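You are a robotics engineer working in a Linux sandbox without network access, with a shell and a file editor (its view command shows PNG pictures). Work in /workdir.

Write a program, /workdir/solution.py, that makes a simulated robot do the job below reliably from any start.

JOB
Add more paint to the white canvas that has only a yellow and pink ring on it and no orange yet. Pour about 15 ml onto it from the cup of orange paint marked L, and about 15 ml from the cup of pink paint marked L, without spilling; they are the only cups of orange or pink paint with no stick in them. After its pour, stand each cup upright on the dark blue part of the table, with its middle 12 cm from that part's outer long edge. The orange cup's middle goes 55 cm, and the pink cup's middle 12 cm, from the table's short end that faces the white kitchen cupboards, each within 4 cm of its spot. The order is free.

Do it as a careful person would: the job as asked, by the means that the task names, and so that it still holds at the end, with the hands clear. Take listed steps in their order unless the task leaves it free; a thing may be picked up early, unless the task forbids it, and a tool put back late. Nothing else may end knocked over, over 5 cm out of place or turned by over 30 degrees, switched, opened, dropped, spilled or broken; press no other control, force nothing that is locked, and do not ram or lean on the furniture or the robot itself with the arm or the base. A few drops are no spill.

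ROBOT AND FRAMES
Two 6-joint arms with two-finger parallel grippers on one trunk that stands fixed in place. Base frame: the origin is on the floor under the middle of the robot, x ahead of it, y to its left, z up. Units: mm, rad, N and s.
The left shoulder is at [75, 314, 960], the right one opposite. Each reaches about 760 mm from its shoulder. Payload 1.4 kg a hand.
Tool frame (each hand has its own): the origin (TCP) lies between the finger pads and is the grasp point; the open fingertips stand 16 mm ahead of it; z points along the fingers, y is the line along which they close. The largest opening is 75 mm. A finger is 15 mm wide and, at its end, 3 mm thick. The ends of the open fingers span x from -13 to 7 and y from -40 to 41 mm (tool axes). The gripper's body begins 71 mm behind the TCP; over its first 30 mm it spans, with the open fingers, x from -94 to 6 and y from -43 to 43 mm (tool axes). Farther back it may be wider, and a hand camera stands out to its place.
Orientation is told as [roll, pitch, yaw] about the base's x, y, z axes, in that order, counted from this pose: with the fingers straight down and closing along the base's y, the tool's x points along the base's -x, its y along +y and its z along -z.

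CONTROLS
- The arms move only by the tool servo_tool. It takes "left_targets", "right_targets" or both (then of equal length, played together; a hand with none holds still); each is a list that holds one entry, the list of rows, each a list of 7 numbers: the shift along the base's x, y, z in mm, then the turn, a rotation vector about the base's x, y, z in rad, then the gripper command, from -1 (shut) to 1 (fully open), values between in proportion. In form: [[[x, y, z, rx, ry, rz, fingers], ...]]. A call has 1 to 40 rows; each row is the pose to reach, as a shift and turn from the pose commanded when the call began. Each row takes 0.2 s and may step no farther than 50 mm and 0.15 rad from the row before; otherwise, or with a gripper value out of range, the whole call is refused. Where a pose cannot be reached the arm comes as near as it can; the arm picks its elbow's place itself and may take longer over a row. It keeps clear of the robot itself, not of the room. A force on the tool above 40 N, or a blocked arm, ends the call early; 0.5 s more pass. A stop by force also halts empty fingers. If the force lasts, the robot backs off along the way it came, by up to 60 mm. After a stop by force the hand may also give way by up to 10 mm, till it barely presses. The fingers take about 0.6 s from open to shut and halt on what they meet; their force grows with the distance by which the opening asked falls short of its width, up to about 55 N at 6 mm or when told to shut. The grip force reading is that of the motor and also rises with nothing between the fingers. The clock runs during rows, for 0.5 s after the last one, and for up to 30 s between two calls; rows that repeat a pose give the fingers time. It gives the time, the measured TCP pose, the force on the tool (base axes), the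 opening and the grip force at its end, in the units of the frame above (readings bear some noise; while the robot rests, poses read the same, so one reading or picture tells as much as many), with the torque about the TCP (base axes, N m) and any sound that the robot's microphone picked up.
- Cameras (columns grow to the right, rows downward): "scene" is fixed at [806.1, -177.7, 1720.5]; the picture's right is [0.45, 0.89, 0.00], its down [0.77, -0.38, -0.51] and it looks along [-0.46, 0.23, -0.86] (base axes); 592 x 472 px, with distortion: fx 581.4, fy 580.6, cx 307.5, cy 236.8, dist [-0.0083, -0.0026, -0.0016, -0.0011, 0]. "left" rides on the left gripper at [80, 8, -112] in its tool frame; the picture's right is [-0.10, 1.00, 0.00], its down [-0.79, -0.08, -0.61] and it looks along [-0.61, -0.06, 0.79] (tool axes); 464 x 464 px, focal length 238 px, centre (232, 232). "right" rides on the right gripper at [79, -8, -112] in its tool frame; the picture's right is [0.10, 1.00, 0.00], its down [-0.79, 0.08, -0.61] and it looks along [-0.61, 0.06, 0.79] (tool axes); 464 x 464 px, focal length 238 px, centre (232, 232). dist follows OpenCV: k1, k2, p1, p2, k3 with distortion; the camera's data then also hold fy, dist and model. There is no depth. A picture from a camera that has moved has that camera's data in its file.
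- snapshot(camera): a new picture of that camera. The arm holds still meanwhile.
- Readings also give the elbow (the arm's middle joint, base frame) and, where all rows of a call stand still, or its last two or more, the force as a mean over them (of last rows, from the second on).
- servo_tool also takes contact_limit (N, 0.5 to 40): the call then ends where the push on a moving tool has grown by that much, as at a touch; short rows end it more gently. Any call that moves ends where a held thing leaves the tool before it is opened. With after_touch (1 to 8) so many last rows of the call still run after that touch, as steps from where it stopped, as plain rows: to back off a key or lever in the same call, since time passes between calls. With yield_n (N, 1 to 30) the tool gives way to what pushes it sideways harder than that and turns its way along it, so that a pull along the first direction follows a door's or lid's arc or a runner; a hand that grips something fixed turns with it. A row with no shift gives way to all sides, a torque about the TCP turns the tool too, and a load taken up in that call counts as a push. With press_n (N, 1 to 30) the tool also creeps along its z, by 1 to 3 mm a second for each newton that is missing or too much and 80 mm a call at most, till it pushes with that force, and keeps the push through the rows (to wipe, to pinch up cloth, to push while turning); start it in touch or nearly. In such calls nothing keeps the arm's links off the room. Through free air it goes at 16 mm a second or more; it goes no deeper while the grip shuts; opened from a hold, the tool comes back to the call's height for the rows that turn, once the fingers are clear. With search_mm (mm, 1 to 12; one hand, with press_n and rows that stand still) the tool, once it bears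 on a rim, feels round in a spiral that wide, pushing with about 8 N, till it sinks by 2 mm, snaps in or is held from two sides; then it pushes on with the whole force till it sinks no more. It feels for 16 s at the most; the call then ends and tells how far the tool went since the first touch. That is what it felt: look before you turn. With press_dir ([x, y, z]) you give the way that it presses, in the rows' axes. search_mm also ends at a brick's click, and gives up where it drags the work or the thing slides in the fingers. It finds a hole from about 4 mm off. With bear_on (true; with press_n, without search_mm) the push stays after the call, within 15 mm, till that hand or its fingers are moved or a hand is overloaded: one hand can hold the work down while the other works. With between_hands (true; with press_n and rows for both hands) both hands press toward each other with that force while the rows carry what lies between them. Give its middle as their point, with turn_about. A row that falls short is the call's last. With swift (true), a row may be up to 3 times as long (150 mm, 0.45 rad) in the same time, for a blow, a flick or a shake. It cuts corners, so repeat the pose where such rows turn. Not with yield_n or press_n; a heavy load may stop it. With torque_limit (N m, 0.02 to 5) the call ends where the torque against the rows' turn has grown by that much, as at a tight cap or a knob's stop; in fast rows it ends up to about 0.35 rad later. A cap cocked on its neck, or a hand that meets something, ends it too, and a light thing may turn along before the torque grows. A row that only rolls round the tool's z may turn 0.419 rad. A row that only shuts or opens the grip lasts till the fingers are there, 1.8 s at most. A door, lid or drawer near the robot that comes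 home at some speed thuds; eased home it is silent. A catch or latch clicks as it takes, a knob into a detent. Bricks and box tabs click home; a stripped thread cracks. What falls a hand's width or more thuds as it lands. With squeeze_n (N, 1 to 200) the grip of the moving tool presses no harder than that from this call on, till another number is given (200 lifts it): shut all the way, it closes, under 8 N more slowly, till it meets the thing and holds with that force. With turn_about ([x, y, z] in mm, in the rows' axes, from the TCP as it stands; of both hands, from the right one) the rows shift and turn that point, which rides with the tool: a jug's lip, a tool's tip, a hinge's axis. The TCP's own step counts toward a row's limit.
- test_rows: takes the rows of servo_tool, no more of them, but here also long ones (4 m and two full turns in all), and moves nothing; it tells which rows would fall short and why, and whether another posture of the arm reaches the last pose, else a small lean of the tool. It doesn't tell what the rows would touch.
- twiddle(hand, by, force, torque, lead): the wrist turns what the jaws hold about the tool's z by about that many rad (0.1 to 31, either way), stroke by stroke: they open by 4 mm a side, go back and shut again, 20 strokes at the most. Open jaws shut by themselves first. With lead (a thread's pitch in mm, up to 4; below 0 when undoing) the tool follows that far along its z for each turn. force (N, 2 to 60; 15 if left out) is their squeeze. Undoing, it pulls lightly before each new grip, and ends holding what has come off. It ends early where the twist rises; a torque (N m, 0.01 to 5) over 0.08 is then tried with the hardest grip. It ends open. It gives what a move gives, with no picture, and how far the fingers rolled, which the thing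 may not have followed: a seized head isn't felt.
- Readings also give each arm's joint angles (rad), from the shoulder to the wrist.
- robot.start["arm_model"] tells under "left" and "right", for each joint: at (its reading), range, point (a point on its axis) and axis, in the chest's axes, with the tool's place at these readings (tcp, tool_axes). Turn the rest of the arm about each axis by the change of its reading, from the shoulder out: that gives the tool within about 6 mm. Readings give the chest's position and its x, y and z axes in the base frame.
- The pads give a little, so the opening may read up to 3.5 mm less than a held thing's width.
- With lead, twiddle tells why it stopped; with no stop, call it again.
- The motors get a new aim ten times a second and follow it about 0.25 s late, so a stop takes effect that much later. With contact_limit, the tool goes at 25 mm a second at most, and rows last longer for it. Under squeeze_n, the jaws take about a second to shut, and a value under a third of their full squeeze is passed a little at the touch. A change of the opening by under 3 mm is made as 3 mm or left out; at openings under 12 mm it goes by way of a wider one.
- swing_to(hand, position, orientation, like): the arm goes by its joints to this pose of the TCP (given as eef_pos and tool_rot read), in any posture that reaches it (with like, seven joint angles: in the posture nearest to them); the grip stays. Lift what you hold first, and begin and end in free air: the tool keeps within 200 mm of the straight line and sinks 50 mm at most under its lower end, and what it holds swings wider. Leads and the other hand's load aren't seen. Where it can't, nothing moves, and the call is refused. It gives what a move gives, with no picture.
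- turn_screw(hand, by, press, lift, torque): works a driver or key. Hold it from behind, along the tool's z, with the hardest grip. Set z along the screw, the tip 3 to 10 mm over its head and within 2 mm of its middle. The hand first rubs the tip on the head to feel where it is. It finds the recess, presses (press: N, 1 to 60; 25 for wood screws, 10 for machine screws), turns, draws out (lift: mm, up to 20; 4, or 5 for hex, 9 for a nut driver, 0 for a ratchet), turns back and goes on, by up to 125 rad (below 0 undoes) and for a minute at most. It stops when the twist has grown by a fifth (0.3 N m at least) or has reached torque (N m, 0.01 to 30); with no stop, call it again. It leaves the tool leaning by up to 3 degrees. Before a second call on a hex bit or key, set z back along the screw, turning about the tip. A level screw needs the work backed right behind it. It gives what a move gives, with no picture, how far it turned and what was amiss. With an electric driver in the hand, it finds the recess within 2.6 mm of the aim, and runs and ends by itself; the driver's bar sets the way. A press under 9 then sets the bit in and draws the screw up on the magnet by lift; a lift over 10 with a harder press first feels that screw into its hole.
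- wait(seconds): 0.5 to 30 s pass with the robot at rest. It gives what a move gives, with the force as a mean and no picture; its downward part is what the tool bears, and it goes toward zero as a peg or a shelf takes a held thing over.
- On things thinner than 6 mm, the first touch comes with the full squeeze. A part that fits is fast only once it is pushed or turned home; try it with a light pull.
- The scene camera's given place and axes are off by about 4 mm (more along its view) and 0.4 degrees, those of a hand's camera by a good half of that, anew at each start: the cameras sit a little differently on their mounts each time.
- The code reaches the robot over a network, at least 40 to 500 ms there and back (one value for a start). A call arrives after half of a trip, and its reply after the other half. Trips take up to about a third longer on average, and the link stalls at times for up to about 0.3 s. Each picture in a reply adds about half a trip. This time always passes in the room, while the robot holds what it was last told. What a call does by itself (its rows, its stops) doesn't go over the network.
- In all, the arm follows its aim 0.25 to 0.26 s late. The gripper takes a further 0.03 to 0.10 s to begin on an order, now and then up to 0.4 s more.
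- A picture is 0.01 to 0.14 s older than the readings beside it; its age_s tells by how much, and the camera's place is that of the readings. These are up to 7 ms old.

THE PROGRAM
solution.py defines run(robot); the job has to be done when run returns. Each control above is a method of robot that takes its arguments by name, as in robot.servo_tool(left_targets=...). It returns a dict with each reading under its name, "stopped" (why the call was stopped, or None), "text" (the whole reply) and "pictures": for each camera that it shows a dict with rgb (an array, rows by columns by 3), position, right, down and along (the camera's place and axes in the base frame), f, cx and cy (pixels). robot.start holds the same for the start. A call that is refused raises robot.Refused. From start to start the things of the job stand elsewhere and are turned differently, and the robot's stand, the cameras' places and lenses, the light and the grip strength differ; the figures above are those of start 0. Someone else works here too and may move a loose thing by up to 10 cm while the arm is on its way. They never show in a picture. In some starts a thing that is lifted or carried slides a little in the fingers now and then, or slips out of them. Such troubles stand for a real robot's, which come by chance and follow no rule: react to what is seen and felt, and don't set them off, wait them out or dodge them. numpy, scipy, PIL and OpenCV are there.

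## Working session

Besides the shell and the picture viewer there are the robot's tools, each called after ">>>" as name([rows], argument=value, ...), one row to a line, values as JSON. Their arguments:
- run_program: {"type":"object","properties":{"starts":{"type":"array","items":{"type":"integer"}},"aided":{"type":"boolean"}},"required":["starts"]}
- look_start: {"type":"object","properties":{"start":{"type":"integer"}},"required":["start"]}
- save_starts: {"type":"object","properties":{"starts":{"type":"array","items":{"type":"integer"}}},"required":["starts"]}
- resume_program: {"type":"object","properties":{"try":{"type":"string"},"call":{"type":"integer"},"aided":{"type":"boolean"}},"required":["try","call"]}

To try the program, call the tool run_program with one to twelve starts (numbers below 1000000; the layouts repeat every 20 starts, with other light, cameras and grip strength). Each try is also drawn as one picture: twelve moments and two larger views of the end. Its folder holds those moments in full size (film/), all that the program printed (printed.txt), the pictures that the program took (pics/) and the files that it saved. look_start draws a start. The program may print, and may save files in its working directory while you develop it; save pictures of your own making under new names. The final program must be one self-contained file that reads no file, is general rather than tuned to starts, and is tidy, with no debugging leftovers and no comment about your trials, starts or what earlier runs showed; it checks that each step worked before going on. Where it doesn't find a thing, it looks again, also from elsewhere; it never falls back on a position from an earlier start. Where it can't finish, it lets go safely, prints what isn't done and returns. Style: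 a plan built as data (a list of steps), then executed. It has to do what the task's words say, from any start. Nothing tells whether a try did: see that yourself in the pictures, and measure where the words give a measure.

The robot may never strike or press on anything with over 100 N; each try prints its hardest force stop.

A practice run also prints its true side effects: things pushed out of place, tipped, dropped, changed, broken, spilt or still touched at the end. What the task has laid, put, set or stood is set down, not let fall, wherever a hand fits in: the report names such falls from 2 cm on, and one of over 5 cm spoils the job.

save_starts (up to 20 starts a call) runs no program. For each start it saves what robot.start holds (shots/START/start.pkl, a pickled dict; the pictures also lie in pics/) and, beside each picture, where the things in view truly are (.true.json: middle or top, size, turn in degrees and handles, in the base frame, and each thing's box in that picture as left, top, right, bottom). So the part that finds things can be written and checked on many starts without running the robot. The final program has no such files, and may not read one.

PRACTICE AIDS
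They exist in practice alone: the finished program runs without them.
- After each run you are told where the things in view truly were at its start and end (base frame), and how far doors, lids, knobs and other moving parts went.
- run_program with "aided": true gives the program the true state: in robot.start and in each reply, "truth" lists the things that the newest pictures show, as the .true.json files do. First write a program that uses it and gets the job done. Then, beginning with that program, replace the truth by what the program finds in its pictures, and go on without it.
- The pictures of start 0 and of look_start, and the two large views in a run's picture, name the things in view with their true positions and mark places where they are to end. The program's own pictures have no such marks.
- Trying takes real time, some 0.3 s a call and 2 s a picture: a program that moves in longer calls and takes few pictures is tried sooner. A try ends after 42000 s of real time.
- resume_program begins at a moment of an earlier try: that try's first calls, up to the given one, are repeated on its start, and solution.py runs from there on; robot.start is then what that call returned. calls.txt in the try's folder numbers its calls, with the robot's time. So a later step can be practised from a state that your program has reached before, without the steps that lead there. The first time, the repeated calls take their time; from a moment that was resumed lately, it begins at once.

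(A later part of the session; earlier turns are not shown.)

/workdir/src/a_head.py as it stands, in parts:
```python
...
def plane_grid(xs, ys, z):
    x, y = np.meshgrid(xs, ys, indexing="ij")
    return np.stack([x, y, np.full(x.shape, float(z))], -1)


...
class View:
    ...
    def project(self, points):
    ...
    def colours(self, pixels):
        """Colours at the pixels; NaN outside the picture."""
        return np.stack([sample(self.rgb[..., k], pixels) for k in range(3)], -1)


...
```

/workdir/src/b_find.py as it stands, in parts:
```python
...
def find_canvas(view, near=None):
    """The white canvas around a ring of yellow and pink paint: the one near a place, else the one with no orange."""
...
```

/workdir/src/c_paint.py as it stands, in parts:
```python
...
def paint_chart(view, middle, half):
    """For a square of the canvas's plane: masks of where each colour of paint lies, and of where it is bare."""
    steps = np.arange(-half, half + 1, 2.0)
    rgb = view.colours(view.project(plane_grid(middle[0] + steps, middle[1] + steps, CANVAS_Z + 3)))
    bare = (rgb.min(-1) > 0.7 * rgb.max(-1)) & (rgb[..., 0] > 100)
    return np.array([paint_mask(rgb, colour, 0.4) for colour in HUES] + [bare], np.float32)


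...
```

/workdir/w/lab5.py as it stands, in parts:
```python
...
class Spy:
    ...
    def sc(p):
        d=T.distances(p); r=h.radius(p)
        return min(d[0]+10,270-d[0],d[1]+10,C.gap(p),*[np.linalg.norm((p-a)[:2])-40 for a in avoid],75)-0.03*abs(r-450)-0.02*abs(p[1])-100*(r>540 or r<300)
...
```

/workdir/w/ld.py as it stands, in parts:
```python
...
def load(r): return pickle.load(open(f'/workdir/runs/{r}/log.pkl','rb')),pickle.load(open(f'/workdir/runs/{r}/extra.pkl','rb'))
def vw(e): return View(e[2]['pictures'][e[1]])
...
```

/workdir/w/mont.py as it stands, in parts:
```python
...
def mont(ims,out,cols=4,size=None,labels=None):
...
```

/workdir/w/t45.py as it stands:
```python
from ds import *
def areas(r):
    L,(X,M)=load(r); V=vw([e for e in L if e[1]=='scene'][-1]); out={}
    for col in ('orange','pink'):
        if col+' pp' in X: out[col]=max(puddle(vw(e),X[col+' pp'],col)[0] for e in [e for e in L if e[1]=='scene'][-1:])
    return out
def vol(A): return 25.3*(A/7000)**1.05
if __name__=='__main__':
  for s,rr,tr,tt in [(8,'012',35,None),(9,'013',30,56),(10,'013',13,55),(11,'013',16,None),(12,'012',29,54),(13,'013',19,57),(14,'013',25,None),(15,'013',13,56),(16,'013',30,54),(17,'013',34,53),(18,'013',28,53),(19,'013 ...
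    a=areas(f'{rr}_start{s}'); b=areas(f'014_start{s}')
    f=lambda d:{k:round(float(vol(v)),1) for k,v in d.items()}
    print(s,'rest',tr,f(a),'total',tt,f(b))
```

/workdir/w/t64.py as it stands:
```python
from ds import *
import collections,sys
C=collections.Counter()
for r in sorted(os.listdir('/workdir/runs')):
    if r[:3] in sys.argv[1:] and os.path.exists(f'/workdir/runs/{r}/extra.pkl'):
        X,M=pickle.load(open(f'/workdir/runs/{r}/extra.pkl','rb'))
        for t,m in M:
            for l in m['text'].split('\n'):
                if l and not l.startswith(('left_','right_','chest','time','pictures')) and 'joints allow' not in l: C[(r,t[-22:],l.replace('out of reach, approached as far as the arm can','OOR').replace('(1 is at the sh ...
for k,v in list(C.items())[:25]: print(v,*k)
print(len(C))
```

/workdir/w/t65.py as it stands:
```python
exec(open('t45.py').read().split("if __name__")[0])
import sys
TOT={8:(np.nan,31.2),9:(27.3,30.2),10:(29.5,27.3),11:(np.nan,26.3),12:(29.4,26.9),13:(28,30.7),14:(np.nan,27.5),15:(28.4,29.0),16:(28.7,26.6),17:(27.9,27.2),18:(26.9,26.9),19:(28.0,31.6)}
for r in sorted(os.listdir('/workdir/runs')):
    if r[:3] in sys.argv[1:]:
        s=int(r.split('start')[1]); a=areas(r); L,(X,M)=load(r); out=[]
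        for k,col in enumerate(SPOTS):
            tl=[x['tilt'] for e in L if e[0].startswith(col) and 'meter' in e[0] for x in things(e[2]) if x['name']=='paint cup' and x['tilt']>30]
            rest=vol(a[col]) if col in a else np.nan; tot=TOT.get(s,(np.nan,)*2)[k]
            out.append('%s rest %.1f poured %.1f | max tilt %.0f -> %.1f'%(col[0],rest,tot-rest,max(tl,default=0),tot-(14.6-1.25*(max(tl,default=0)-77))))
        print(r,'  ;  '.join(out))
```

```bash
cd /workdir/w; python3 t65.py 023; python3 t64.py 023 | grep -v set_down; cat > t67.py <<'E'
from ds import *
L,(X,M)=load('023_start13'); sc=[e for e in L if e[1]=='scene']; V=vw(sc[1]); C=find_canvas(V); print(C); ch=paint_chart(V,C.centre,100)
def show(c): 
    im=np.zeros(c.shape[1:]+(3,),np.uint8)
    for m,col in zip(c,((180,60,255),(0,128,255),(0,255,255),(200,200,200))): im[m>0]=col
    return im
e=[e for e in L if 'take_aim' in e[0] and e[0].startswith('orange')][0]; H=vw(e)
g=plane_grid(C.centre[0]+np.arange(-100,101,2.),C.centre[1]+np.arange(-100,101,2.),820)
mont([img(sc[1]),np.nan_to_num(V.colours(V.project(g)))[...,::-1].astype(np.uint8),show(ch),img(e),show(paint_chart(H,C.centre,230))],'o.png',5,(380,380),['scene','rect','chart','hand','seen'])
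E
python3 t67.py
```

```text
023_start13 o rest nan poured nan | max tilt 0 -> -82.8  ;  p rest 15.4 poured 15.3 | max tilt 76 -> 14.8
023_start14 o rest 12.3 poured nan | max tilt 77 -> nan  ;  p rest 14.0 poured 13.5 | max tilt 77 -> 12.9
023_start16 o rest 15.1 poured 13.6 | max tilt 76 -> 12.8  ;  p rest 13.2 poured 13.4 | max tilt 78 -> 13.3
023_start17 o rest 13.9 poured 14.0 | max tilt 76 -> 12.0  ;  p rest 14.6 poured 12.6 | max tilt 77 -> 12.6
023_start18 o rest 14.3 poured 12.6 | max tilt 77 -> 12.3  ;  p rest 13.0 poured 13.9 | max tilt 78 -> 13.5
023_start19 o rest 14.1 poured 13.9 | max tilt 76 -> 12.2  ;  p rest 17.1 poured 14.5 | max tilt 75 -> 14.5
023_start8 o rest 14.0 poured nan | max tilt 77 -> nan  ;  p rest 15.7 poured 15.5 | max tilt 76 -> 15.3
023_start9 o rest 13.5 poured 13.8 | max tilt 77 -> 12.7  ;  p rest 15.7 poured 14.5 | max tilt 76 -> 14.3
1 023_start16 nk pour/pour/set_watch left hand OOR: row 7 (row 7: joint 4 at its end ; short by 23.0 mm and 0.105 rad)
1 023_start16 pink pour/pour left hand OOR: row 1 (row 1: joint 4 at its end ; short by 7.0 mm and 0.0 rad)
1 023_start17 orange pour/pour right hand OOR: row 1 (row 1: joint 4 at its end ; short by 8.0 mm and 0.0 rad)
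1 023_start17 pink pour/pour left hand OOR: row 1 (row 1: joint 4 at its end ; short by 6.0 mm and 0.0 rad)
1 023_start18 orange pour/pour right hand OOR: row 1 (row 1: joint 4 at its end ; short by 7.0 mm and 0.0 rad)
1 023_start18 pink pour/pour left hand OOR: row 1 (row 1: joint 4 at its end ; short by 8.0 mm and 0.0 rad)
1 023_start9 orange pour/pour right hand OOR: row 1 (row 1: joint 4 at its end ; short by 11.0 mm and 0.017 rad)
23
Canvas(centre=array([376.5,  -6. , 817.5]), yaw=np.float64(1.4660765716752369))
```

View /workdir/w/o.png

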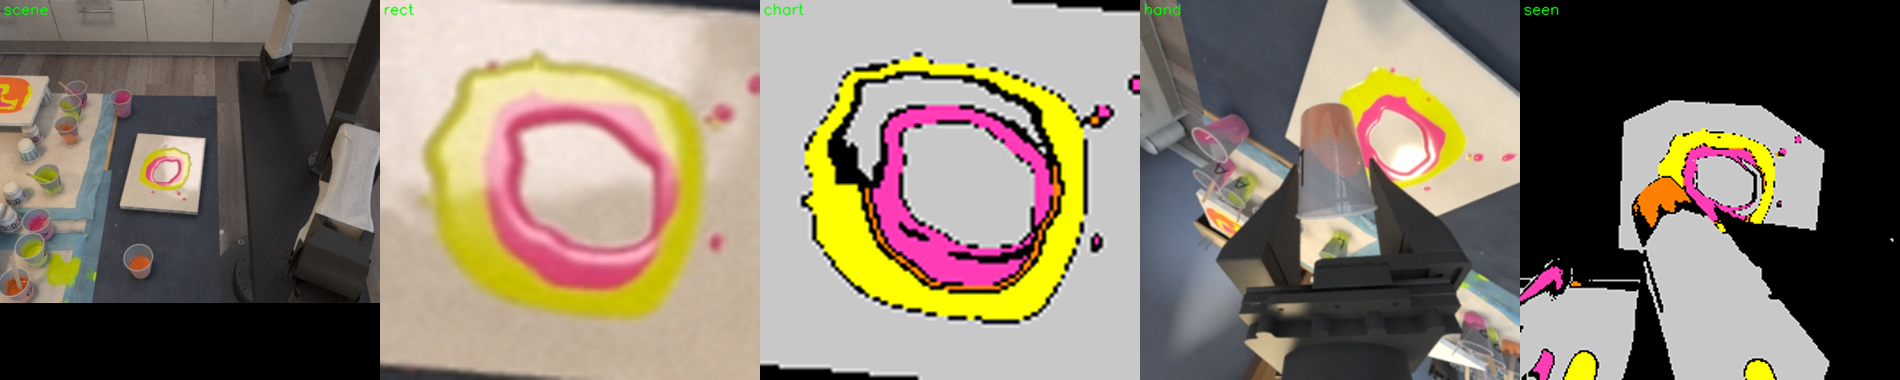

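```bash
cd /workdir && cat w/build.sh && cat w/src/a_head.py 2>/dev/null || ls -R . | head -50
```

```text
#!/bin/bash
cd /workdir; cat src/*.py "$@" > solution.py
.:
pics
runs
shots
solution.py
src
start0
w

./pics:

./runs:
002_start10
003_start0
004_start0
005_start0
006_start0
007_start0
008_start1
008_start2
008_start3
009_start1
009_start2
009_start3
010_start4
010_start5
010_start6
010_start7
011_start10
011_start11
011_start8
011_start9
012_start12
012_start8
013_start10
013_start11
013_start13
013_start14
013_start15
013_start16
013_start17
013_start18
013_start19
013_start9
014_start10
014_start11
014_start12
014_start13
014_start14
014_start15
```

```bash
cd /workdir && wc -l src/*.py && cat src/a_head.py src/b_find.py
```

```text
  157 src/a_head.py
  369 src/b_find.py
   51 src/c_paint.py
  210 src/d_hand.py
  339 src/e_job.py
 1126 total
"""Pour about 15 ml of pink and of orange paint onto the ring canvas, then stand each cup on its spot.

Units are mm, rad (unless a name says degrees), ml and s; places are in the robot's base frame.
"""
import copy
from dataclasses import dataclass, field, replace
from typing import Callable

import cv2
import numpy as np
from scipy.ndimage import map_coordinates, maximum_filter
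from scipy.optimize import least_squares
from scipy.spatial.transform import Rotation

TABLE_Z = 800.0
BORDER = 6.0               # of bare table between the dark blue cover and the short end
CANVAS_HALF = np.array([127.0, 101.5])
CANVAS_Z = TABLE_Z + 17.5
CUP_HEIGHT = 69.0          # from the foot to the middle of the rolled rim
RIM_R = 31.75              # middle line of the rolled rim
MOUTH_R, FOOT_R = 30.7, 21.3
UP = np.array([0.0, 0.0, 1.0])
HUES = {"pink": (-55, -8), "orange": (8, 31), "yellow": (48, 85)}      # degrees from red

SPOTS = {"orange": (120.0, 550.0), "pink": (120.0, 120.0)}     # from the long edge, from the short end
DOSE = 15.0
FLOW = 1.25                # ml that leave a running cup for each further degree of tilt
ON_ITS_WAY = 3.0           # ml that the tilt has freed but that haven't reached the pool yet
POOL_DEPTHS = (2.35, 3.3)  # the first paint spreads on bare canvas, the second sinks into the first
DRY_TILT = 58.0            # degrees; nothing runs out yet
BLIND_TILT = 78.0          # degrees; the cup is tipped no further unless paint is seen to arrive
POUR_HEIGHT = 60.0         # of the lip over the canvas
ROCKING = 7.0              # degrees to either side about the cup's axis; keeps thick paint from hanging at the lip
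SQUEEZE = 8.0              # N; the cups are thin


class Failed(Exception):
    """A step that could not be done."""


# ---------------------------------------------------------------- geometry

def unit(v):
    v = np.asarray(v, float)
    return v / np.linalg.norm(v)


def turn(rotvec):
    return Rotation.from_rotvec(rotvec).as_matrix()


def rotvec_of(matrix):
    return Rotation.from_matrix(matrix).as_rotvec()


def heading(angle):
    return np.array([np.cos(angle), np.sin(angle), 0.0])


def angle_between(a, b):
    return np.arccos(np.clip(unit(a) @ unit(b), -1.0, 1.0))


def across(axis):
    """Two unit vectors square to the axis and to each other."""
    a = unit(np.cross([0, 1, 0] if abs(axis[1]) < 0.9 else [1, 0, 0], axis))
    return a, np.cross(axis, a)


def circle(centre, axis, radius, count=72):
    a, b = across(axis)
    t = np.arange(count)[:, None] * 2 * np.pi / count
    return np.asarray(centre)[..., None, :] + radius * (np.cos(t) * a + np.sin(t) * b)


def curve_normals(pixels):
    """Unit normals of a closed curve of pixels."""
    t = np.roll(pixels, -1, -2) - np.roll(pixels, 1, -2)
    t /= np.linalg.norm(t, axis=-1, keepdims=True) + 1e-9
    return np.stack([t[..., 1], -t[..., 0]], -1)


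def plane_grid(xs, ys, z):
    x, y = np.meshgrid(xs, ys, indexing="ij")
    return np.stack([x, y, np.full(x.shape, float(z))], -1)


def level_distance(a, b):
    return np.linalg.norm((a - b)[:2])


# ---------------------------------------------------------------- pictures

class View:
    """A picture together with the camera that took it."""

    def __init__(self, picture):
        self.rgb = np.asarray(picture["rgb"], np.float32)
        self.white = self.rgb.min(2)
        self.position = np.array(picture["position"], float)
        u, _, vt = np.linalg.svd(np.array([picture[k] for k in ("right", "down", "along")], float))
        self.axes = u @ vt
        self.focal = np.array([picture["f"], picture.get("fy", picture["f"])], float)
        self.centre = np.array([picture["cx"], picture["cy"]], float) - 0.5
        self.dist = np.array(picture.get("dist", np.zeros(5)), float)

    def moved(self, spin, shift):
        """The same picture, with the camera thought of as turned and shifted."""
        view = copy.copy(self)
        view.axes, view.position = self.axes @ turn(spin).T, self.position + shift
        return view

    def without(self, points):
        """The same picture, blank where the body that these points span shows."""
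        blank = np.zeros(self.white.shape, np.uint8)
        cv2.fillConvexPoly(blank, cv2.convexHull(self.project(points).round().astype(np.int32)), 1)
        view = copy.copy(self)
        view.rgb = np.where(cv2.dilate(blank, np.ones((9, 9), np.uint8))[..., None], np.float32("nan"), self.rgb)
        return view

    def project(self, points):
        q = (np.asarray(points, float) - self.position) @ self.axes.T
        depth = np.maximum(q[..., 2], 1e-3)
        x, y = q[..., 0] / depth, q[..., 1] / depth
        k1, k2, p1, p2, k3 = self.dist
        r2 = np.minimum(x * x + y * y, 2.5)
        gain = 1 + r2 * (k1 + r2 * (k2 + r2 * k3))
        xt, yt = np.clip(x, -2, 2), np.clip(y, -2, 2)
        u = x * gain + 2 * p1 * xt * yt + p2 * (r2 + 2 * xt * xt)
        v = y * gain + p1 * (r2 + 2 * yt * yt) + 2 * p2 * xt * yt
        return np.stack([u, v], -1) * self.focal + self.centre

    def scale(self, points):
        """Pixels to the millimetre at these points."""
        return self.focal[0] / np.maximum((np.asarray(points) - self.position) @ self.axes[2], 1.0)

    def colours(self, pixels):
        """Colours at the pixels; NaN outside the picture."""
        return np.stack([sample(self.rgb[..., k], pixels) for k in range(3)], -1)


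def sample(channel, pixels):
    return map_coordinates(channel, [pixels[..., 1], pixels[..., 0]], order=1, cval=np.nan)


def hue_and_saturation(rgb):
    """Hue in degrees from red, and saturation, which counts as none in the dark and outside the picture."""
    flat = np.nan_to_num(rgb).reshape(-1, 1, 3).astype(np.float32) / 255
    hue, saturation, value = np.moveaxis(cv2.cvtColor(flat, cv2.COLOR_RGB2HSV).reshape(rgb.shape), -1, 0)
    return (hue + 180) % 360 - 180, saturation * (value > 0.2)


def paint_mask(rgb, colour, least_saturation):
    hue, saturation = hue_and_saturation(rgb)
    return (hue > HUES[colour][0]) & (hue < HUES[colour][1]) & (saturation > least_saturation)


# ---------------------------------------------------------------- finding the table

@dataclass
class Table:
    corner: np.ndarray     # where the dark part's outer long edge meets the short end
    yaw: float

    def place(self, from_edge, from_end):
        return self.corner + from_edge * heading(self.yaw) + from_end * heading(self.yaw + np.pi / 2)

    def distances(self, point):
        """How far a point lies from the long edge and from the short end."""
        offset = point - self.corner
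        return np.array([offset @ heading(self.yaw), offset @ heading(self.yaw + np.pi / 2)])


def find_table(views):
    """The corner of the dark blue part, from the steps in colour along its two edges, or None."""
    step, reach = 2.0, 6
    xs, ys = np.arange(100, 720, step), np.arange(-560, 520, step)
    best = (0.0, None)
    for yaw in np.radians(np.arange(-12, 12.1, 0.5)):
        points = plane_grid(xs, ys, TABLE_Z) @ turn(yaw * UP).T
        edge, end = 0.0, 0.0
        for view in views:
            uv = view.project(points).astype(np.float32)
            rgb = cv2.remap(view.rgb, uv[..., 0], uv[..., 1], cv2.INTER_LINEAR, borderValue=(np.nan,) * 3)
            rgb = cv2.blur(rgb, (3, 3)) + 4
            look = np.stack([np.log(rgb[..., 2] / rgb[..., 0]) / 0.08, np.log(rgb.mean(-1)) / 0.3], -1)
            blue = (look[..., 0] > 1.5) & (rgb.mean(-1) < 150)
            if blue.sum() < 2000:
                continue
            top = np.nan_to_num(np.exp(-0.25 * ((look - np.median(look[blue], 0)) ** 2).sum(-1)))
            steps = []
            for axis in (0, 1):
                jump = np.linalg.norm(np.roll(look, -2, axis) - np.roll(look, 2, axis), axis=-1)
                steps.append(np.nan_to_num(np.tanh(jump / 2)) * np.roll(top, -reach, axis)
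                             * (1 - 0.7 * np.roll(top, reach, axis)))
            edge, end = np.maximum(edge, steps[0]), np.maximum(end, steps[1])
        if np.isscalar(edge):
            continue
        # Mean support of 600 mm of long edge and of 260 mm of short end, starting at each corner.
        edge = cv2.blur(edge, (300, 1), anchor=(0, 0), borderType=cv2.BORDER_CONSTANT)
        end = cv2.blur(end, (1, 130), anchor=(0, 0), borderType=cv2.BORDER_CONSTANT)
        score = cv2.blur(np.sqrt(np.abs(edge * end)), (3, 3))[:180, :260]
        i, j = np.unravel_index(score.argmax(), score.shape)
        if score[i, j] > best[0]:
            best = (score[i, j], Table(points[i, j] - BORDER * heading(yaw + np.pi / 2), yaw))
    return best[1] if best[0] > 0.4 else None


# ---------------------------------------------------------------- finding the canvas

@dataclass
class Canvas:
    centre: np.ndarray     # middle of its top face
    yaw: float             # of its long side

    def points(self, local):
        """Base-frame places of points given along and across the top face."""
        local = np.asarray(local, float)
        return (self.centre + local[..., :1] * heading(self.yaw)
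                + local[..., 1:] * heading(self.yaw + np.pi / 2))

    def local(self, point):
        offset = point - self.centre
        return np.array([offset @ heading(self.yaw), offset @ heading(self.yaw + np.pi / 2)])

    def gap(self, point):
        """Level distance from a point to the canvas."""
        return np.linalg.norm(np.maximum(np.abs(self.local(point)) - CANVAS_HALF, 0))


def canvas_outline(canvas, eye, count=24):
    """Points on the canvas's outline as seen from the eye, and their outward directions."""
    t = np.linspace(-0.88, 0.88, count)[:, None]
    points, outward = [], []
    for side in np.array([[1, 0], [0, 1], [-1, 0], [0, -1]]):
        line = canvas.points((side + t * side[::-1]) * CANVAS_HALF)
        normal = canvas.points(side) - canvas.centre
        if (eye - line[0]) @ normal > 0:
            line = line - (CANVAS_Z - TABLE_Z - 1) * UP
        points.append(line)
        outward.append(np.tile(normal, (count, 1)))
    return np.concatenate(points), np.concatenate(outward)


def outline_contrast(view, canvas, shifts, band):
    """For each shift of the canvas, how much brighter it is just inside its outline than outside."""
    points, outward = canvas_outline(canvas, view.position, 12)
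    points = points + shifts[:, None]
    inner = sample(view.rgb[..., 0], view.project(points - band * outward))
    outer = sample(view.rgb[..., 0], view.project(points + band * outward))
    return np.nan_to_num(np.clip((inner - outer) / (inner + outer + 10), -0.2, 0.3)).mean(-1) / 0.3


def fit_canvas(view, canvas, span, degrees):
    """The best place for the canvas within so many mm and degrees, and how well its outline shows there."""
    for span, pitch, turns, band in ((span, 6, np.arange(-degrees, degrees + 1, 4), 9), (6, 1.5, np.arange(-4, 5), 4)):
        offsets = np.arange(-span, span + 0.1, pitch)
        shifts = plane_grid(offsets, offsets, 0).reshape(-1, 3)
        yaws = canvas.yaw + np.radians(turns)
        scores = np.array([outline_contrast(view, Canvas(canvas.centre, yaw), shifts, band) for yaw in yaws])
        i, j = np.unravel_index(scores.argmax(), scores.shape)
        canvas = Canvas(canvas.centre + shifts[j], yaws[i])
    return canvas, scores.max()


def find_canvas(view, near=None):
    """The white canvas around a ring of yellow and pink paint: the one near a place, else the one with no orange."""
    if near is None:
        grid = plane_grid(np.arange(120, 760, 3.0), np.arange(-450, 550, 3.0), CANVAS_Z)
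    else:
        grid = plane_grid(near[0] + np.arange(-210, 211, 3.0), near[1] + np.arange(-210, 211, 3.0), CANVAS_Z)
    rgb = view.colours(view.project(grid))
    radius = np.hypot(*np.mgrid[-30:31, -30:31]) * 3.0

    def share(colour, saturation, zone):
        return cv2.filter2D(paint_mask(rgb, colour, saturation).astype(np.float32), -1, zone / zone.sum())

    ring = share("yellow", 0.22, (radius > 50) & (radius < 70))
    ring *= np.minimum(share("pink", 0.15, radius < 52) + 0.1, 0.4) / 0.4
    if near is None:
        ring *= share("orange", 0.55, radius < 70) < 0.1
    if ring.max() < 0.12:
        return None
    canvas, score = fit_canvas(view, Canvas(grid[np.unravel_index(ring.argmax(), ring.shape)], 0.0), 36, 90)
    return canvas if score > 0.45 else None


def aligned(view, canvas):
    """The view with its camera's pose put right by the canvas's outline, or None if that isn't found."""
    points, outward = canvas_outline(canvas, view.position, 30)
    x = np.zeros(6)
    for reach in (14.0, 8.0, 5.0, 3.0):
        trial = view.moved(x[:3], x[3:])
        pixels = trial.project(points)
        along = trial.project(points + np.cross(UP, outward)) - pixels
        normals = along[:, ::-1] * [1, -1] / np.linalg.norm(along, axis=1, keepdims=True)
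        normals *= np.sign(((trial.project(points + outward) - pixels) * normals).sum(1))[:, None]
        offsets = np.arange(-reach - 1.5, reach + 1.6, 0.25)
        profile = np.nan_to_num(sample(view.rgb[..., 0], pixels[:, None] + offsets[:, None] * normals[:, None]), nan=-1)
        inner, outer = profile[:, :-12], profile[:, 12:]
        drop = (inner - outer) * (outer >= 0) * (inner > 1.35 * outer + 2)
        seen = drop.max(1) > 15
        found = pixels + offsets[6 + drop.argmax(1), None] * normals

        def misfit(x):
            return np.r_[((view.moved(x[:3], x[3:]).project(points) - found) * normals).sum(1)[seen],
                         x[:3] / 0.05, x[3:] / 10]

        fit = least_squares(misfit, x, loss="cauchy", f_scale=reach / 3, x_scale=[0.01] * 3 + [3] * 3)
        x = fit.x
    seen[seen] = np.abs(fit.fun[:-6]) < 1.5
    sides = np.sort(seen.reshape(4, -1).sum(1))
    return view.moved(x[:3], x[3:]) if sides.sum() >= 40 and sides[1] >= 5 else None


# ---------------------------------------------------------------- finding cups

@dataclass
class Rim:
    centre: np.ndarray
    axis: np.ndarray
    support: float = 0.0   # how well the picture bears it out, from 0 to 1
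    width: float = 1.0     # the share of its width that a grip leaves the cup

    def body(self):
        """Points round the rim and round the foot."""
        return np.concatenate([circle(self.centre, self.axis, RIM_R),
                               circle(self.centre - CUP_HEIGHT * self.axis, self.axis, FOOT_R)])


def ridge(view, pixels, normals, width):
    """How much whiter the pixels are than their neighbours on both sides."""
    middle = sample(view.white, pixels)
    a, b = sample(view.white, pixels + width * normals), sample(view.white, pixels - width * normals)
    return np.nan_to_num((middle - 0.7 * np.maximum(a, b) - 0.3 * np.minimum(a, b)) / (middle + 25))


def rim_scores(view, centres, axis):
    pixels = view.project(circle(centres, axis, RIM_R, 32))
    width = np.maximum(2.0, 2.4 * view.scale(centres))[:, None, None]
    return np.clip(ridge(view, pixels, curve_normals(pixels), width), 0, 0.12).mean(-1) / 0.12


def fit_rim(view, rim, lean=0.1):
    """Fits the rim's ring to the picture; lean is how far its axis may be expected to differ."""
    centre, axis, count = rim.centre, rim.axis, 120
    t = np.arange(count)[:, None] * 2 * np.pi / count
    for reach in (4.0, 3.0, 2.5):
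        pixels = view.project(circle(centre, axis, RIM_R, count))
        normals = curve_normals(pixels)
        width = max(2.0, 2.4 * view.scale(centre))
        offsets = np.arange(-reach, reach + 0.01, 0.25)
        profile = ridge(view, pixels[:, None] + offsets[:, None] * normals[:, None], normals[:, None], width)
        peak, at = profile.max(1), profile.argmax(1)
        weight = np.clip(profile - 0.5 * peak[:, None], 0, None) * (np.abs(offsets - offsets[at, None]) < width)
        found = pixels + (weight @ offsets / (weight.sum(1) + 1e-9))[:, None] * normals
        seen = (peak > 0.04) & (at > 0) & (at < len(offsets) - 1)
        if seen.sum() < 20:
            return Rim(centre, axis)
        a, b = across(axis)

        def misfit(x):
            tilt = turn(x[3] * a + x[4] * b)
            ring = centre + x[:3] + RIM_R * (np.cos(t) * a + np.sin(t) * b) @ tilt.T
            return np.r_[((view.project(ring) - found) * normals).sum(1)[seen],
                         (tilt @ axis - rim.axis) * 0.3 / lean]

        fit = least_squares(misfit, np.zeros(5), loss="soft_l1", f_scale=0.3, x_scale=[1, 1, 1, 0.02, 0.02])
        centre, axis = centre + fit.x[:3], turn(fit.x[3] * a + fit.x[4] * b) @ axis
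    return Rim(centre, axis, (np.abs(fit.fun[:-3]) < 0.7).sum() / count)


def paint_in(view, rim):
    """The colour of the most vivid tenth of a cup's lower half, or None; glare and the cup's wall pale the rest."""
    points = np.concatenate([circle(rim.centre - depth * rim.axis, rim.axis, radius, 24)
                             for depth in range(30, 68, 4) for radius in (7, 14, 20)])
    hue, saturation = hue_and_saturation(view.colours(view.project(points)))
    saturation = saturation * ((hue > -60) & (hue < 90))
    vivid = saturation >= np.quantile(saturation, 0.9)
    if np.median(saturation[vivid]) < 0.28:
        return None
    return min(HUES, key=lambda colour: abs(np.median(hue[vivid]) - np.mean(HUES[colour])))


def find_cups(view, colour, xs, ys, heights=(0.0,)):
    """Rims of the upright cups with paint of this colour over a grid of places, the clearest first."""
    found = []
    for height in heights:
        grid = plane_grid(xs, ys, TABLE_Z + CUP_HEIGHT + height)
        hue, saturation = hue_and_saturation(view.colours(view.project(grid - 50 * UP)))
        likely = maximum_filter((hue > -60) & (hue < 40) & (saturation > 0.3), 25)
        score = np.zeros(likely.shape)
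        if likely.any():
            score[likely] = rim_scores(view, grid[likely], UP)
        peaks = (score > 0.4) & (score == maximum_filter(score, 15))
        found += zip(score[peaks], grid[peaks])
    rims = []
    for _, centre in sorted(found, key=lambda entry: -entry[0])[:60]:
        known = any(angle_between(centre - view.position, rim.centre - view.position)
                    < 20 / np.linalg.norm(centre - view.position) for rim in rims)
        if known or paint_in(view, Rim(centre, UP)) != colour:
            continue
        rim = fit_rim(view, Rim(centre, UP), 0.05)
        if (rim.support > 0.62 and angle_between(rim.axis, UP) < 0.25 and abs(rim.centre[2] - centre[2]) < 50
                and paint_in(view, rim) == colour):
            rims.append(rim)
    return rims


def on_table(view, rim):
    """Where the line of sight to a rim passes the height of a standing cup's rim."""
    sight = rim.centre - view.position
    return view.position + sight * (TABLE_Z + CUP_HEIGHT - view.position[2]) / sight[2]


def stick_signs(view, rim):
    """For each way in which a stick can lean in this cup, how clearly a line of pale wood runs there."""
    outward = circle(np.zeros(3), rim.axis, 1.0, 120)
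    tops, foot = rim.centre + (MOUTH_R - 1.5) * outward, rim.centre - (CUP_HEIGHT - 3) * rim.axis
    sights = (tops - view.position) / np.linalg.norm(tops - view.position, axis=1, keepdims=True)
    cast = np.nanmedian(view.colours(view.project(circle(rim.centre, rim.axis, RIM_R))), 0)
    signs = []
    for out, aside in ((-17, 0), (-12, -12), (-12, 12), (-6, 0), (0, -12), (0, 12), (4, 0)):
        lengths = tops - (foot + out * outward + aside * np.cross(rim.axis, outward))
        sticks = tops[:, None] + np.linspace(-0.15, 0.33, 20)[:, None] * lengths[:, None]
        seen_length = np.linalg.norm(np.cross(lengths, sights), axis=1)
        flanks = (8.5 * np.cross(lengths, sights) / seen_length[:, None])[:, None]
        rgb = view.colours(view.project([sticks, sticks - flanks, sticks + flanks]))
        red, green, blue = np.moveaxis(np.log((rgb + 10) / (cast + 10)), -1, 0)
        middle, left, right = np.stack([2 * (red - blue), 2 * green - red - blue, (red + green + blue) / 4], -1)
        line = np.sqrt(np.maximum(((middle - left) * (middle - right)).sum(-1), 0))
        woody = (red - blue > 0.085) & (red - blue < 0.45) & (red > green) & (green > blue) & (rgb[..., 0] < 250)
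        signs.append(np.quantile(np.nan_to_num(line) * woody[0], 0.4, axis=1) * (seen_length > 22))
    return maximum_filter(np.array(signs), (1, 5), mode="wrap")


def has_stick(sightings):
    """Whether most of these views of a cup, each with its rim, show the same stick."""
    return np.median([stick_signs(view, rim) for view, rim in sightings], 0).max() > 0.2


class SideView:
    """A cup seen from its side, as five curves: its wall's two edges, its foot, its top, and its rim's white line.

    A guess of its pose is a shift across, up and away, a lean, a pitch and a width.
    """

    def __init__(self, view, rim):
        self.view, self.middle = view, rim.centre - CUP_HEIGHT / 3 * rim.axis
        side = unit(np.cross(rim.axis, self.middle - view.position))
        self.frame = np.array([side, rim.axis, np.cross(side, rim.axis)])
        grazing = np.arccos(MOUTH_R / np.linalg.norm(self.middle - view.position))
        wall, arc, one = np.linspace(9, 66, 18), np.linspace(-1.2, 1.2, 18), np.ones(18)
        depths = np.array([wall, wall, CUP_HEIGHT * one, -one, 0 * one, -one])
        angles = np.array([-grazing * one, grazing * one, arc, arc, arc, np.pi - arc])
        radii = np.where(depths > 0, np.interp(depths, (0, CUP_HEIGHT), (MOUTH_R, FOOT_R)), RIM_R)
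        self.points = np.stack([radii * np.sin(angles), CUP_HEIGHT / 3 - depths, -radii * np.cos(angles)], -1)

    def placed(self, guesses, points):
        guesses = np.atleast_2d(guesses)
        shapes = points.reshape(-1, 3) * guesses[:, None, 5:] ** [1, 0, -1]
        turns = turn(guesses[:, 3:4] * [0, 0, 1] + guesses[:, 4:5] * [1, 0, 0])
        placed = self.middle + (shapes @ turns.transpose(0, 2, 1) + guesses[:, None, :3]) @ self.frame
        return placed.reshape(-1, *points.shape)

    def pixels(self, guesses):
        """The curves for each guess; the top is the near or the far half of the rim, whichever shows higher."""
        pixels = self.view.project(self.placed(guesses, self.points))
        upward = np.subtract(*self.view.project([self.middle + self.frame[1], self.middle]))
        far_shows = (pixels[:, 5] - pixels[:, 3]).mean(1) @ upward > 0
        pixels[far_shows, 3] = pixels[far_shows, 5]
        return pixels[:, :5]

    def normals(self, guess):
        tangents = np.gradient(self.pixels(guess)[0], axis=1)
        return tangents[..., ::-1] * [1, -1] / np.linalg.norm(tangents, axis=-1, keepdims=True)

    def signs(self, pixels, normals, band):
        """How clearly each point's edge or line shows at these pixels."""
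        inner, outer = (self.view.colours(pixels[:, :4] + k * band * normals[:4]) for k in (-1, 1))
        contrast = np.nan_to_num(np.abs(inner - outer).sum(-1) / ((inner + outer).sum(-1) + 60))
        whiter = ridge(self.view, pixels[:, 4:], normals[4:], 2.4 * self.view.scale(self.middle))
        return np.concatenate([contrast, np.maximum(whiter, 0)], 1)

    def support(self, guesses, band):
        guesses = np.atleast_2d(guesses)
        return np.tanh(self.signs(self.pixels(guesses), self.normals(guesses[0]), band) / 0.1).mean((1, 2))

    def search(self, guess):
        """The best of a coarse grid of guesses round this one."""
        ranges = np.arange(-18, 19, 2), np.arange(-16, 17, 2), (-9, 0, 9), (-0.07, 0, 0.07), 0, 0
        guesses = guess + np.stack(np.meshgrid(*ranges), -1).reshape(-1, 6)
        return guesses[self.support(guesses, 2.5).argmax()]

    def refine(self, guess, leeway):
        """The rim that fits best near a guess; leeway is how far its pitch and width may be expected to differ."""
        first = guess
        for reach in (4.0, 3.0, 2.0, 1.5):
            pixels, normals = self.pixels(guess)[0], self.normals(guess)
            offsets = np.arange(-reach, reach + 0.01, 0.25)[:, None, None]
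            profile = self.signs(pixels + offsets[..., None] * normals, normals, 1.0)
            peak, at = profile.max(0), offsets.flat[profile.argmax(0)]
            weight = np.clip(profile - 0.6 * peak, 0, None) * (np.abs(offsets - at) < 2)
            found = pixels + ((weight * offsets).sum(0) / (weight.sum(0) + 1e-9))[..., None] * normals
            seen = (peak > 0.03) & (np.abs(at) < reach)

            def misfit(x):
                return np.r_[((self.pixels(x)[0] - found) * normals).sum(-1)[seen],
                             (x - first) / [30, 30, 30, 0.3, leeway, leeway / 3]]

            guess = least_squares(misfit, guess, loss="cauchy", f_scale=reach / 4, x_scale=[50, 50, 150, 1, 1, 1]).x
        middle, centre = self.placed(guess, np.array([[0, 0, 0], [0, CUP_HEIGHT / 3, 0]]))[0]
        return Rim(centre, unit(centre - middle), self.support(guess, 1.0)[0], guess[5])


def fit_standing(view, rim):
    cup = SideView(view, rim)
    return cup.refine(cup.search(np.array([0, 0, 0, 0, 0, 1.0])), 0.02)


def fit_held(view, rim):
    """The rim of a cup between the fingers, if the picture clearly shows it elsewhere than expected; else None."""
    cup = SideView(view, rim)
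    guesses = [cup.search(np.array([0, 0, 0, 0, pitch, 0.88])) for pitch in (0, -0.1, 0.1, -0.2, 0.2)]
    best = max((cup.refine(guess, 0.2) for guess in guesses), key=lambda rim: rim.support)
    return best if best.support > max(cup.support([0, 0, 0, 0, 0, rim.width], 1.0)[0] + 0.07, 0.6) else None
```

```bash
cd /workdir && cat src/c_paint.py src/d_hand.py
```

```text
# ---------------------------------------------------------------- measuring paint

def paint_chart(view, middle, half):
    """For a square of the canvas's plane: masks of where each colour of paint lies, and of where it is bare."""
    steps = np.arange(-half, half + 1, 2.0)
    rgb = view.colours(view.project(plane_grid(middle[0] + steps, middle[1] + steps, CANVAS_Z + 3)))
    bare = (rgb.min(-1) > 0.7 * rgb.max(-1)) & (rgb[..., 0] > 100)
    return np.array([paint_mask(rgb, colour, 0.4) for colour in HUES] + [bare], np.float32)


def match_chart(view, chart, near, reach=130):
    """Where this view shows the middle of the charted paint, or None."""
    seen = paint_chart(view, near, chart.shape[1] - 1 + reach)
    paint = chart[:-1].sum(0)
    kernels = [2 * mask - chart.sum(0) for mask in chart[:-1]] + [-0.5 * paint]
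    score = sum(cv2.matchTemplate(layer, kernel, cv2.TM_CCORR) for layer, kernel in zip(seen, kernels))
    i, j = np.unravel_index(score.argmax(), score.shape)
    return near + [2.0 * i - reach, 2.0 * j - reach, 0] if score.max() > 0.15 * paint.sum() else None


class Gauge:
    """Watches a pool of fresh paint grow at the canvas's middle, from a camera that holds still."""
    PITCH = 0.5

    def __init__(self, view, canvas, colour):
        self.colour = colour
        away = unit((canvas.centre - view.position) * [1, 1, 0])
        # The pool's far part may lie behind the cup or in glare, so its width is taken from the near part.
        grid = plane_grid(np.arange(-50, 14, self.PITCH), np.arange(-60, 60, self.PITCH), 3.0)
        self.pixels = view.project(canvas.centre + grid @ np.array([away, np.cross(UP, away), UP]))
        margin = canvas.points(plane_grid(np.linspace(-1, 1, 21), (-0.9, 0.9), 0)[..., :2] * (CANVAS_HALF - 8))
        white = np.nanmedian(view.colours(view.project(margin)).reshape(-1, 3), 0)
        self.cast = white / white.mean()
        self.old = cv2.dilate(self.painted(view), np.ones((9, 5), np.uint8))

    def painted(self, view):
        red, green, blue = np.moveaxis(np.nan_to_num(view.colours(self.pixels)) / self.cast, -1, 0)
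        vivid = (green < 0.68 * red) & (red > 50)
        return (vivid & ((blue < green) == (self.colour == "orange"))).astype(np.uint8)

    def width(self, view):
        """The width of the patch that has newly taken on the colour."""
        fresh = cv2.morphologyEx(self.painted(view) & ~self.old, cv2.MORPH_OPEN, np.ones((13, 13), np.uint8))
        count, labels, stats, _ = cv2.connectedComponentsWithStats(fresh)
        if count < 2:
            return 0.0
        rows = (labels == 1 + stats[1:, cv2.CC_STAT_AREA].argmax()).sum(1)
        width = np.sort(rows)[-8:].mean() * self.PITCH
        return width if width > 14 else 0.0


# ---------------------------------------------------------------- moving a hand

TOOL_DOWN = np.diag([-1.0, 1.0, -1.0])


@dataclass
class Pose:
    position: np.ndarray
    rotation: np.ndarray

    def shifted(self, shift):
        return Pose(self.position + shift, self.rotation)

    def yaw(self):
        """The heading of the fingers."""
        return np.arctan2(self.rotation[1, 1], self.rotation[0, 1]) - np.pi / 2

    def drawn_back(self, distance):
        return self.shifted(-distance * heading(self.yaw()))


def reaching(yaw, lean_degrees):
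    """The tool's axes with the fingers leaning from straight down toward this heading."""
    return turn(yaw * UP) @ turn([0, -np.radians(lean_degrees), 0]) @ TOOL_DOWN


class Hand:
    def __init__(self, robot, side):
        self.robot, self.side = robot, side
        self.outward = 1.0 if side == "left" else -1.0
        self.pivot = np.array(robot.start["arm_model"][side]["point"][0]) * [1, 1, 0]
        self.fingers = 1.0
        self.note(robot.start)
        eye = np.array(robot.start["pictures"][side]["position"])
        self.eye = self.pose.rotation.T @ (eye - self.pose.position)

    def note(self, reply):
        rotation = Rotation.from_euler("xyz", reply[self.side + "_tool_rot"]).as_matrix() @ TOOL_DOWN
        self.pose = Pose(np.array(reply[self.side + "_eef_pos"], float), rotation)
        self.width = reply[self.side + "_width"]

    def bearing(self, point):
        return np.arctan2(point[1] - self.pivot[1], point[0] - self.pivot[0])

    def radius(self, point):
        return level_distance(point, self.pivot)

    def look(self):
        return View(self.robot.snapshot(camera=self.side)["pictures"][self.side])

    def wait(self, seconds):
        self.note(self.robot.wait(seconds=seconds))

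    def targets(self, poses):
        """One row for each pose, counted from where the tool is."""
        rows = [[*(pose.position - self.pose.position), *rotvec_of(pose.rotation @ self.pose.rotation.T),
                 self.fingers] for pose in poses]
        return {self.side + "_targets": [np.array(rows).tolist()]}

    def reaches(self, *poses):
        return f"{self.side} hand would fall short" not in self.robot.test_rows(**self.targets(poses))

    def approaches(self, point):
        """Headings along which the fingers may come to a point: straight out, then more and more from outside."""
        return self.bearing(point) - self.outward * np.array([0.0, 0.5, 0.9, 1.2])

    def has_room(self, grasp):
        """Whether the hand gets down to a grasp and back from it, with some room to spare."""
        low, back = grasp.shifted(-12 * UP), grasp.drawn_back(70)
        return self.reaches(grasp.shifted(60 * UP), low, back.shifted(-12 * UP), back.shifted(80 * UP))

    def play(self, poses, **options):
        """Runs through the poses; says whether all of them were within reach."""
        reply = self.robot.servo_tool(**self.targets(poses), **options)
        self.note(reply)
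        if reply["stopped"] and "contact_limit" not in options:
            raise Failed(f"the {self.side} arm was stopped ({reply['stopped']})")
        return "out of reach" not in reply["text"]

    def arc(self, start, end, speed, turn_rate):
        """A pose for each row of the way between two poses, going round the shoulder."""
        ends = [(self.radius(p), self.bearing(p), p[2]) for p in (start.position, end.position)]
        spin = rotvec_of(end.rotation @ start.rotation.T)
        seconds = max(np.linalg.norm(end.position - start.position) / speed, np.linalg.norm(spin) / turn_rate, 0.01)
        count = int(np.ceil(seconds / 0.2))
        return [Pose(self.pivot + radius * heading(bearing) + z * UP, turn(spin * k / count) @ start.rotation)
                for k, (radius, bearing, z) in enumerate(np.linspace(*ends, count + 1))][1:]

    def move(self, *waypoints, speed=150.0, turn_rate=0.5, within=25.0):
        """Goes through the waypoints and makes up for what friction leaves short of the last."""
        goal = waypoints[-1]
        for _ in range(3):
            poses = [pose for start, end in zip([self.pose, *waypoints], waypoints)
                     for pose in self.arc(start, end, speed, turn_rate)]
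            for first in range(0, len(poses), 24):
                part = poses[first:first + 24]
                if not self.play(part + part[-1:]):
                    break
            miss = np.linalg.norm(self.pose.position - goal.position)
            if miss < within:
                return
            waypoints = [goal]
        if miss > 25:
            raise Failed(f"the {self.side} arm stays {miss:.0f} mm short of its aim")

    def grip(self, fingers, **options):
        self.fingers = fingers
        self.play([self.pose] * 4, **options)

    def with_eye_at(self, place, yaw, lean_degrees):
        rotation = reaching(yaw, lean_degrees)
        return Pose(place - rotation @ self.eye, rotation)

    def rise(self, height=TABLE_Z + 170):
        """The pose straight above the present one, clear of the cups."""
        return self.pose.shifted(max(height - self.pose.position[2], 0.0) * UP)

    def rest(self):
        """Draws the arm up and aside, out of the scene camera's way."""
        yaw = self.outward * 1.1
        pose = Pose(self.pivot + 270 * heading(yaw) + (TABLE_Z + 270) * UP, reaching(yaw, 25))
        if np.linalg.norm(pose.position - self.pose.position) > 30:
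            self.move(self.rise(), pose)

    def let_go(self):
        """Opens the fingers and draws them back from what stands between them."""
        self.grip(1.0)
        back = self.pose.drawn_back(40).shifted(5 * UP)
        if self.reaches(back):
            self.move(back, speed=50)


@dataclass
class Cup:
    colour: str
    spot: tuple                    # its distances from the table's long edge and short end
    hand: Hand = None
    stood: np.ndarray = None       # its rim's middle where it last stood
    hold: Rim = None               # its rim in the tool's frame, while it is held
    poured: float = 0.0
    trim: np.ndarray = field(default_factory=lambda: np.zeros(3))      # from the scene camera's places to its hand's
    in_vain: list = field(default_factory=list)                        # places where it was sought and not found

    def rim(self):
        pose = self.hand.pose
        return replace(self.hold, centre=pose.position + pose.rotation @ self.hold.centre,
                       axis=pose.rotation @ self.hold.axis)

    def tilt(self):
        return np.degrees(angle_between(self.rim().axis, UP))

    def held_at(self, rim):
        pose = self.hand.pose
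        self.hold = replace(rim, centre=pose.rotation.T @ (rim.centre - pose.position), axis=pose.rotation.T @ rim.axis)

    def check_hold(self):
        """Sees whether the cup has slid in the fingers and notes where it sits now; gives the view that shows it."""
        if self.hand.width < 35:
            raise Failed(f"the {self.colour} cup isn't in the fingers")
        view = self.hand.look()
        rim = fit_held(view, self.rim())
        if rim:
            self.held_at(rim)
        return view


@dataclass
class Spout:
    """Tips a held cup about its lip, with the lip over an aim. Tilts and rolls are in degrees."""
    cup: Cup
    aim: np.ndarray
    swing: float           # of the cup's mouth, outward from the arm's bearing
    SKEW = np.radians(30)  # of the lip, round the rim from the point straight ahead of the fingers

    def bearing(self, tilt):
        hand = self.cup.hand
        return hand.bearing(self.aim) + hand.outward * np.interp(tilt, (0, 50), (self.SKEW, self.swing))

    def pose(self, tilt, roll=0.0):
        hold, way = self.cup.hold, heading(self.bearing(tilt))
        sin, cos = np.sin(np.radians(tilt)), np.cos(np.radians(tilt))
        skew = self.cup.hand.outward * self.SKEW + np.radians(roll)
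        lip = turn(skew * hold.axis) @ unit(np.cross(hold.axis, np.cross([0, 0, 1], hold.axis)))
        new_axis, new_lip = sin * way + cos * UP, cos * way - sin * UP
        rotation = (np.array([new_lip, np.cross(new_axis, new_lip), new_axis]).T
                    @ np.array([lip, np.cross(hold.axis, lip), hold.axis]))
        over_foot = max(CUP_HEIGHT * cos - (MOUTH_R - FOOT_R) * sin, 0.0)
        place = self.aim + 4 * heading(self.bearing(90)) + (POUR_HEIGHT + over_foot) * UP
        return Pose(place - rotation @ (hold.centre + MOUTH_R * lip), rotation)

    def poses(self, *tilts):
        return [self.pose(tilt) for tilt in tilts]

    def tip(self, tilt, step):
        """Tips on from a tilt while rocking the cup once; gives the tilt that a slide in the fingers has added."""
        shares = np.linspace(0, 1, 21)[1:]
        self.cup.hand.move(*map(self.pose, tilt + step * shares, ROCKING * np.cos(2 * np.pi * shares)), turn_rate=0.25)
        expected = self.cup.tilt()
        self.cup.check_hold()
        return self.cup.tilt() - expected

    def tip_back(self):
        """Ends the flow, lets the lip drip off over the aim and brings the cup upright."""
        hand, tilt = self.cup.hand, self.cup.tilt()
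        if tilt > 47:
            hand.move(*self.poses(max(tilt - 12, 45), 45))
            hand.wait(3)
        hand.move(*self.poses(*[lower for lower in (30, 20, 10) if lower < tilt], 0), speed=100)
```

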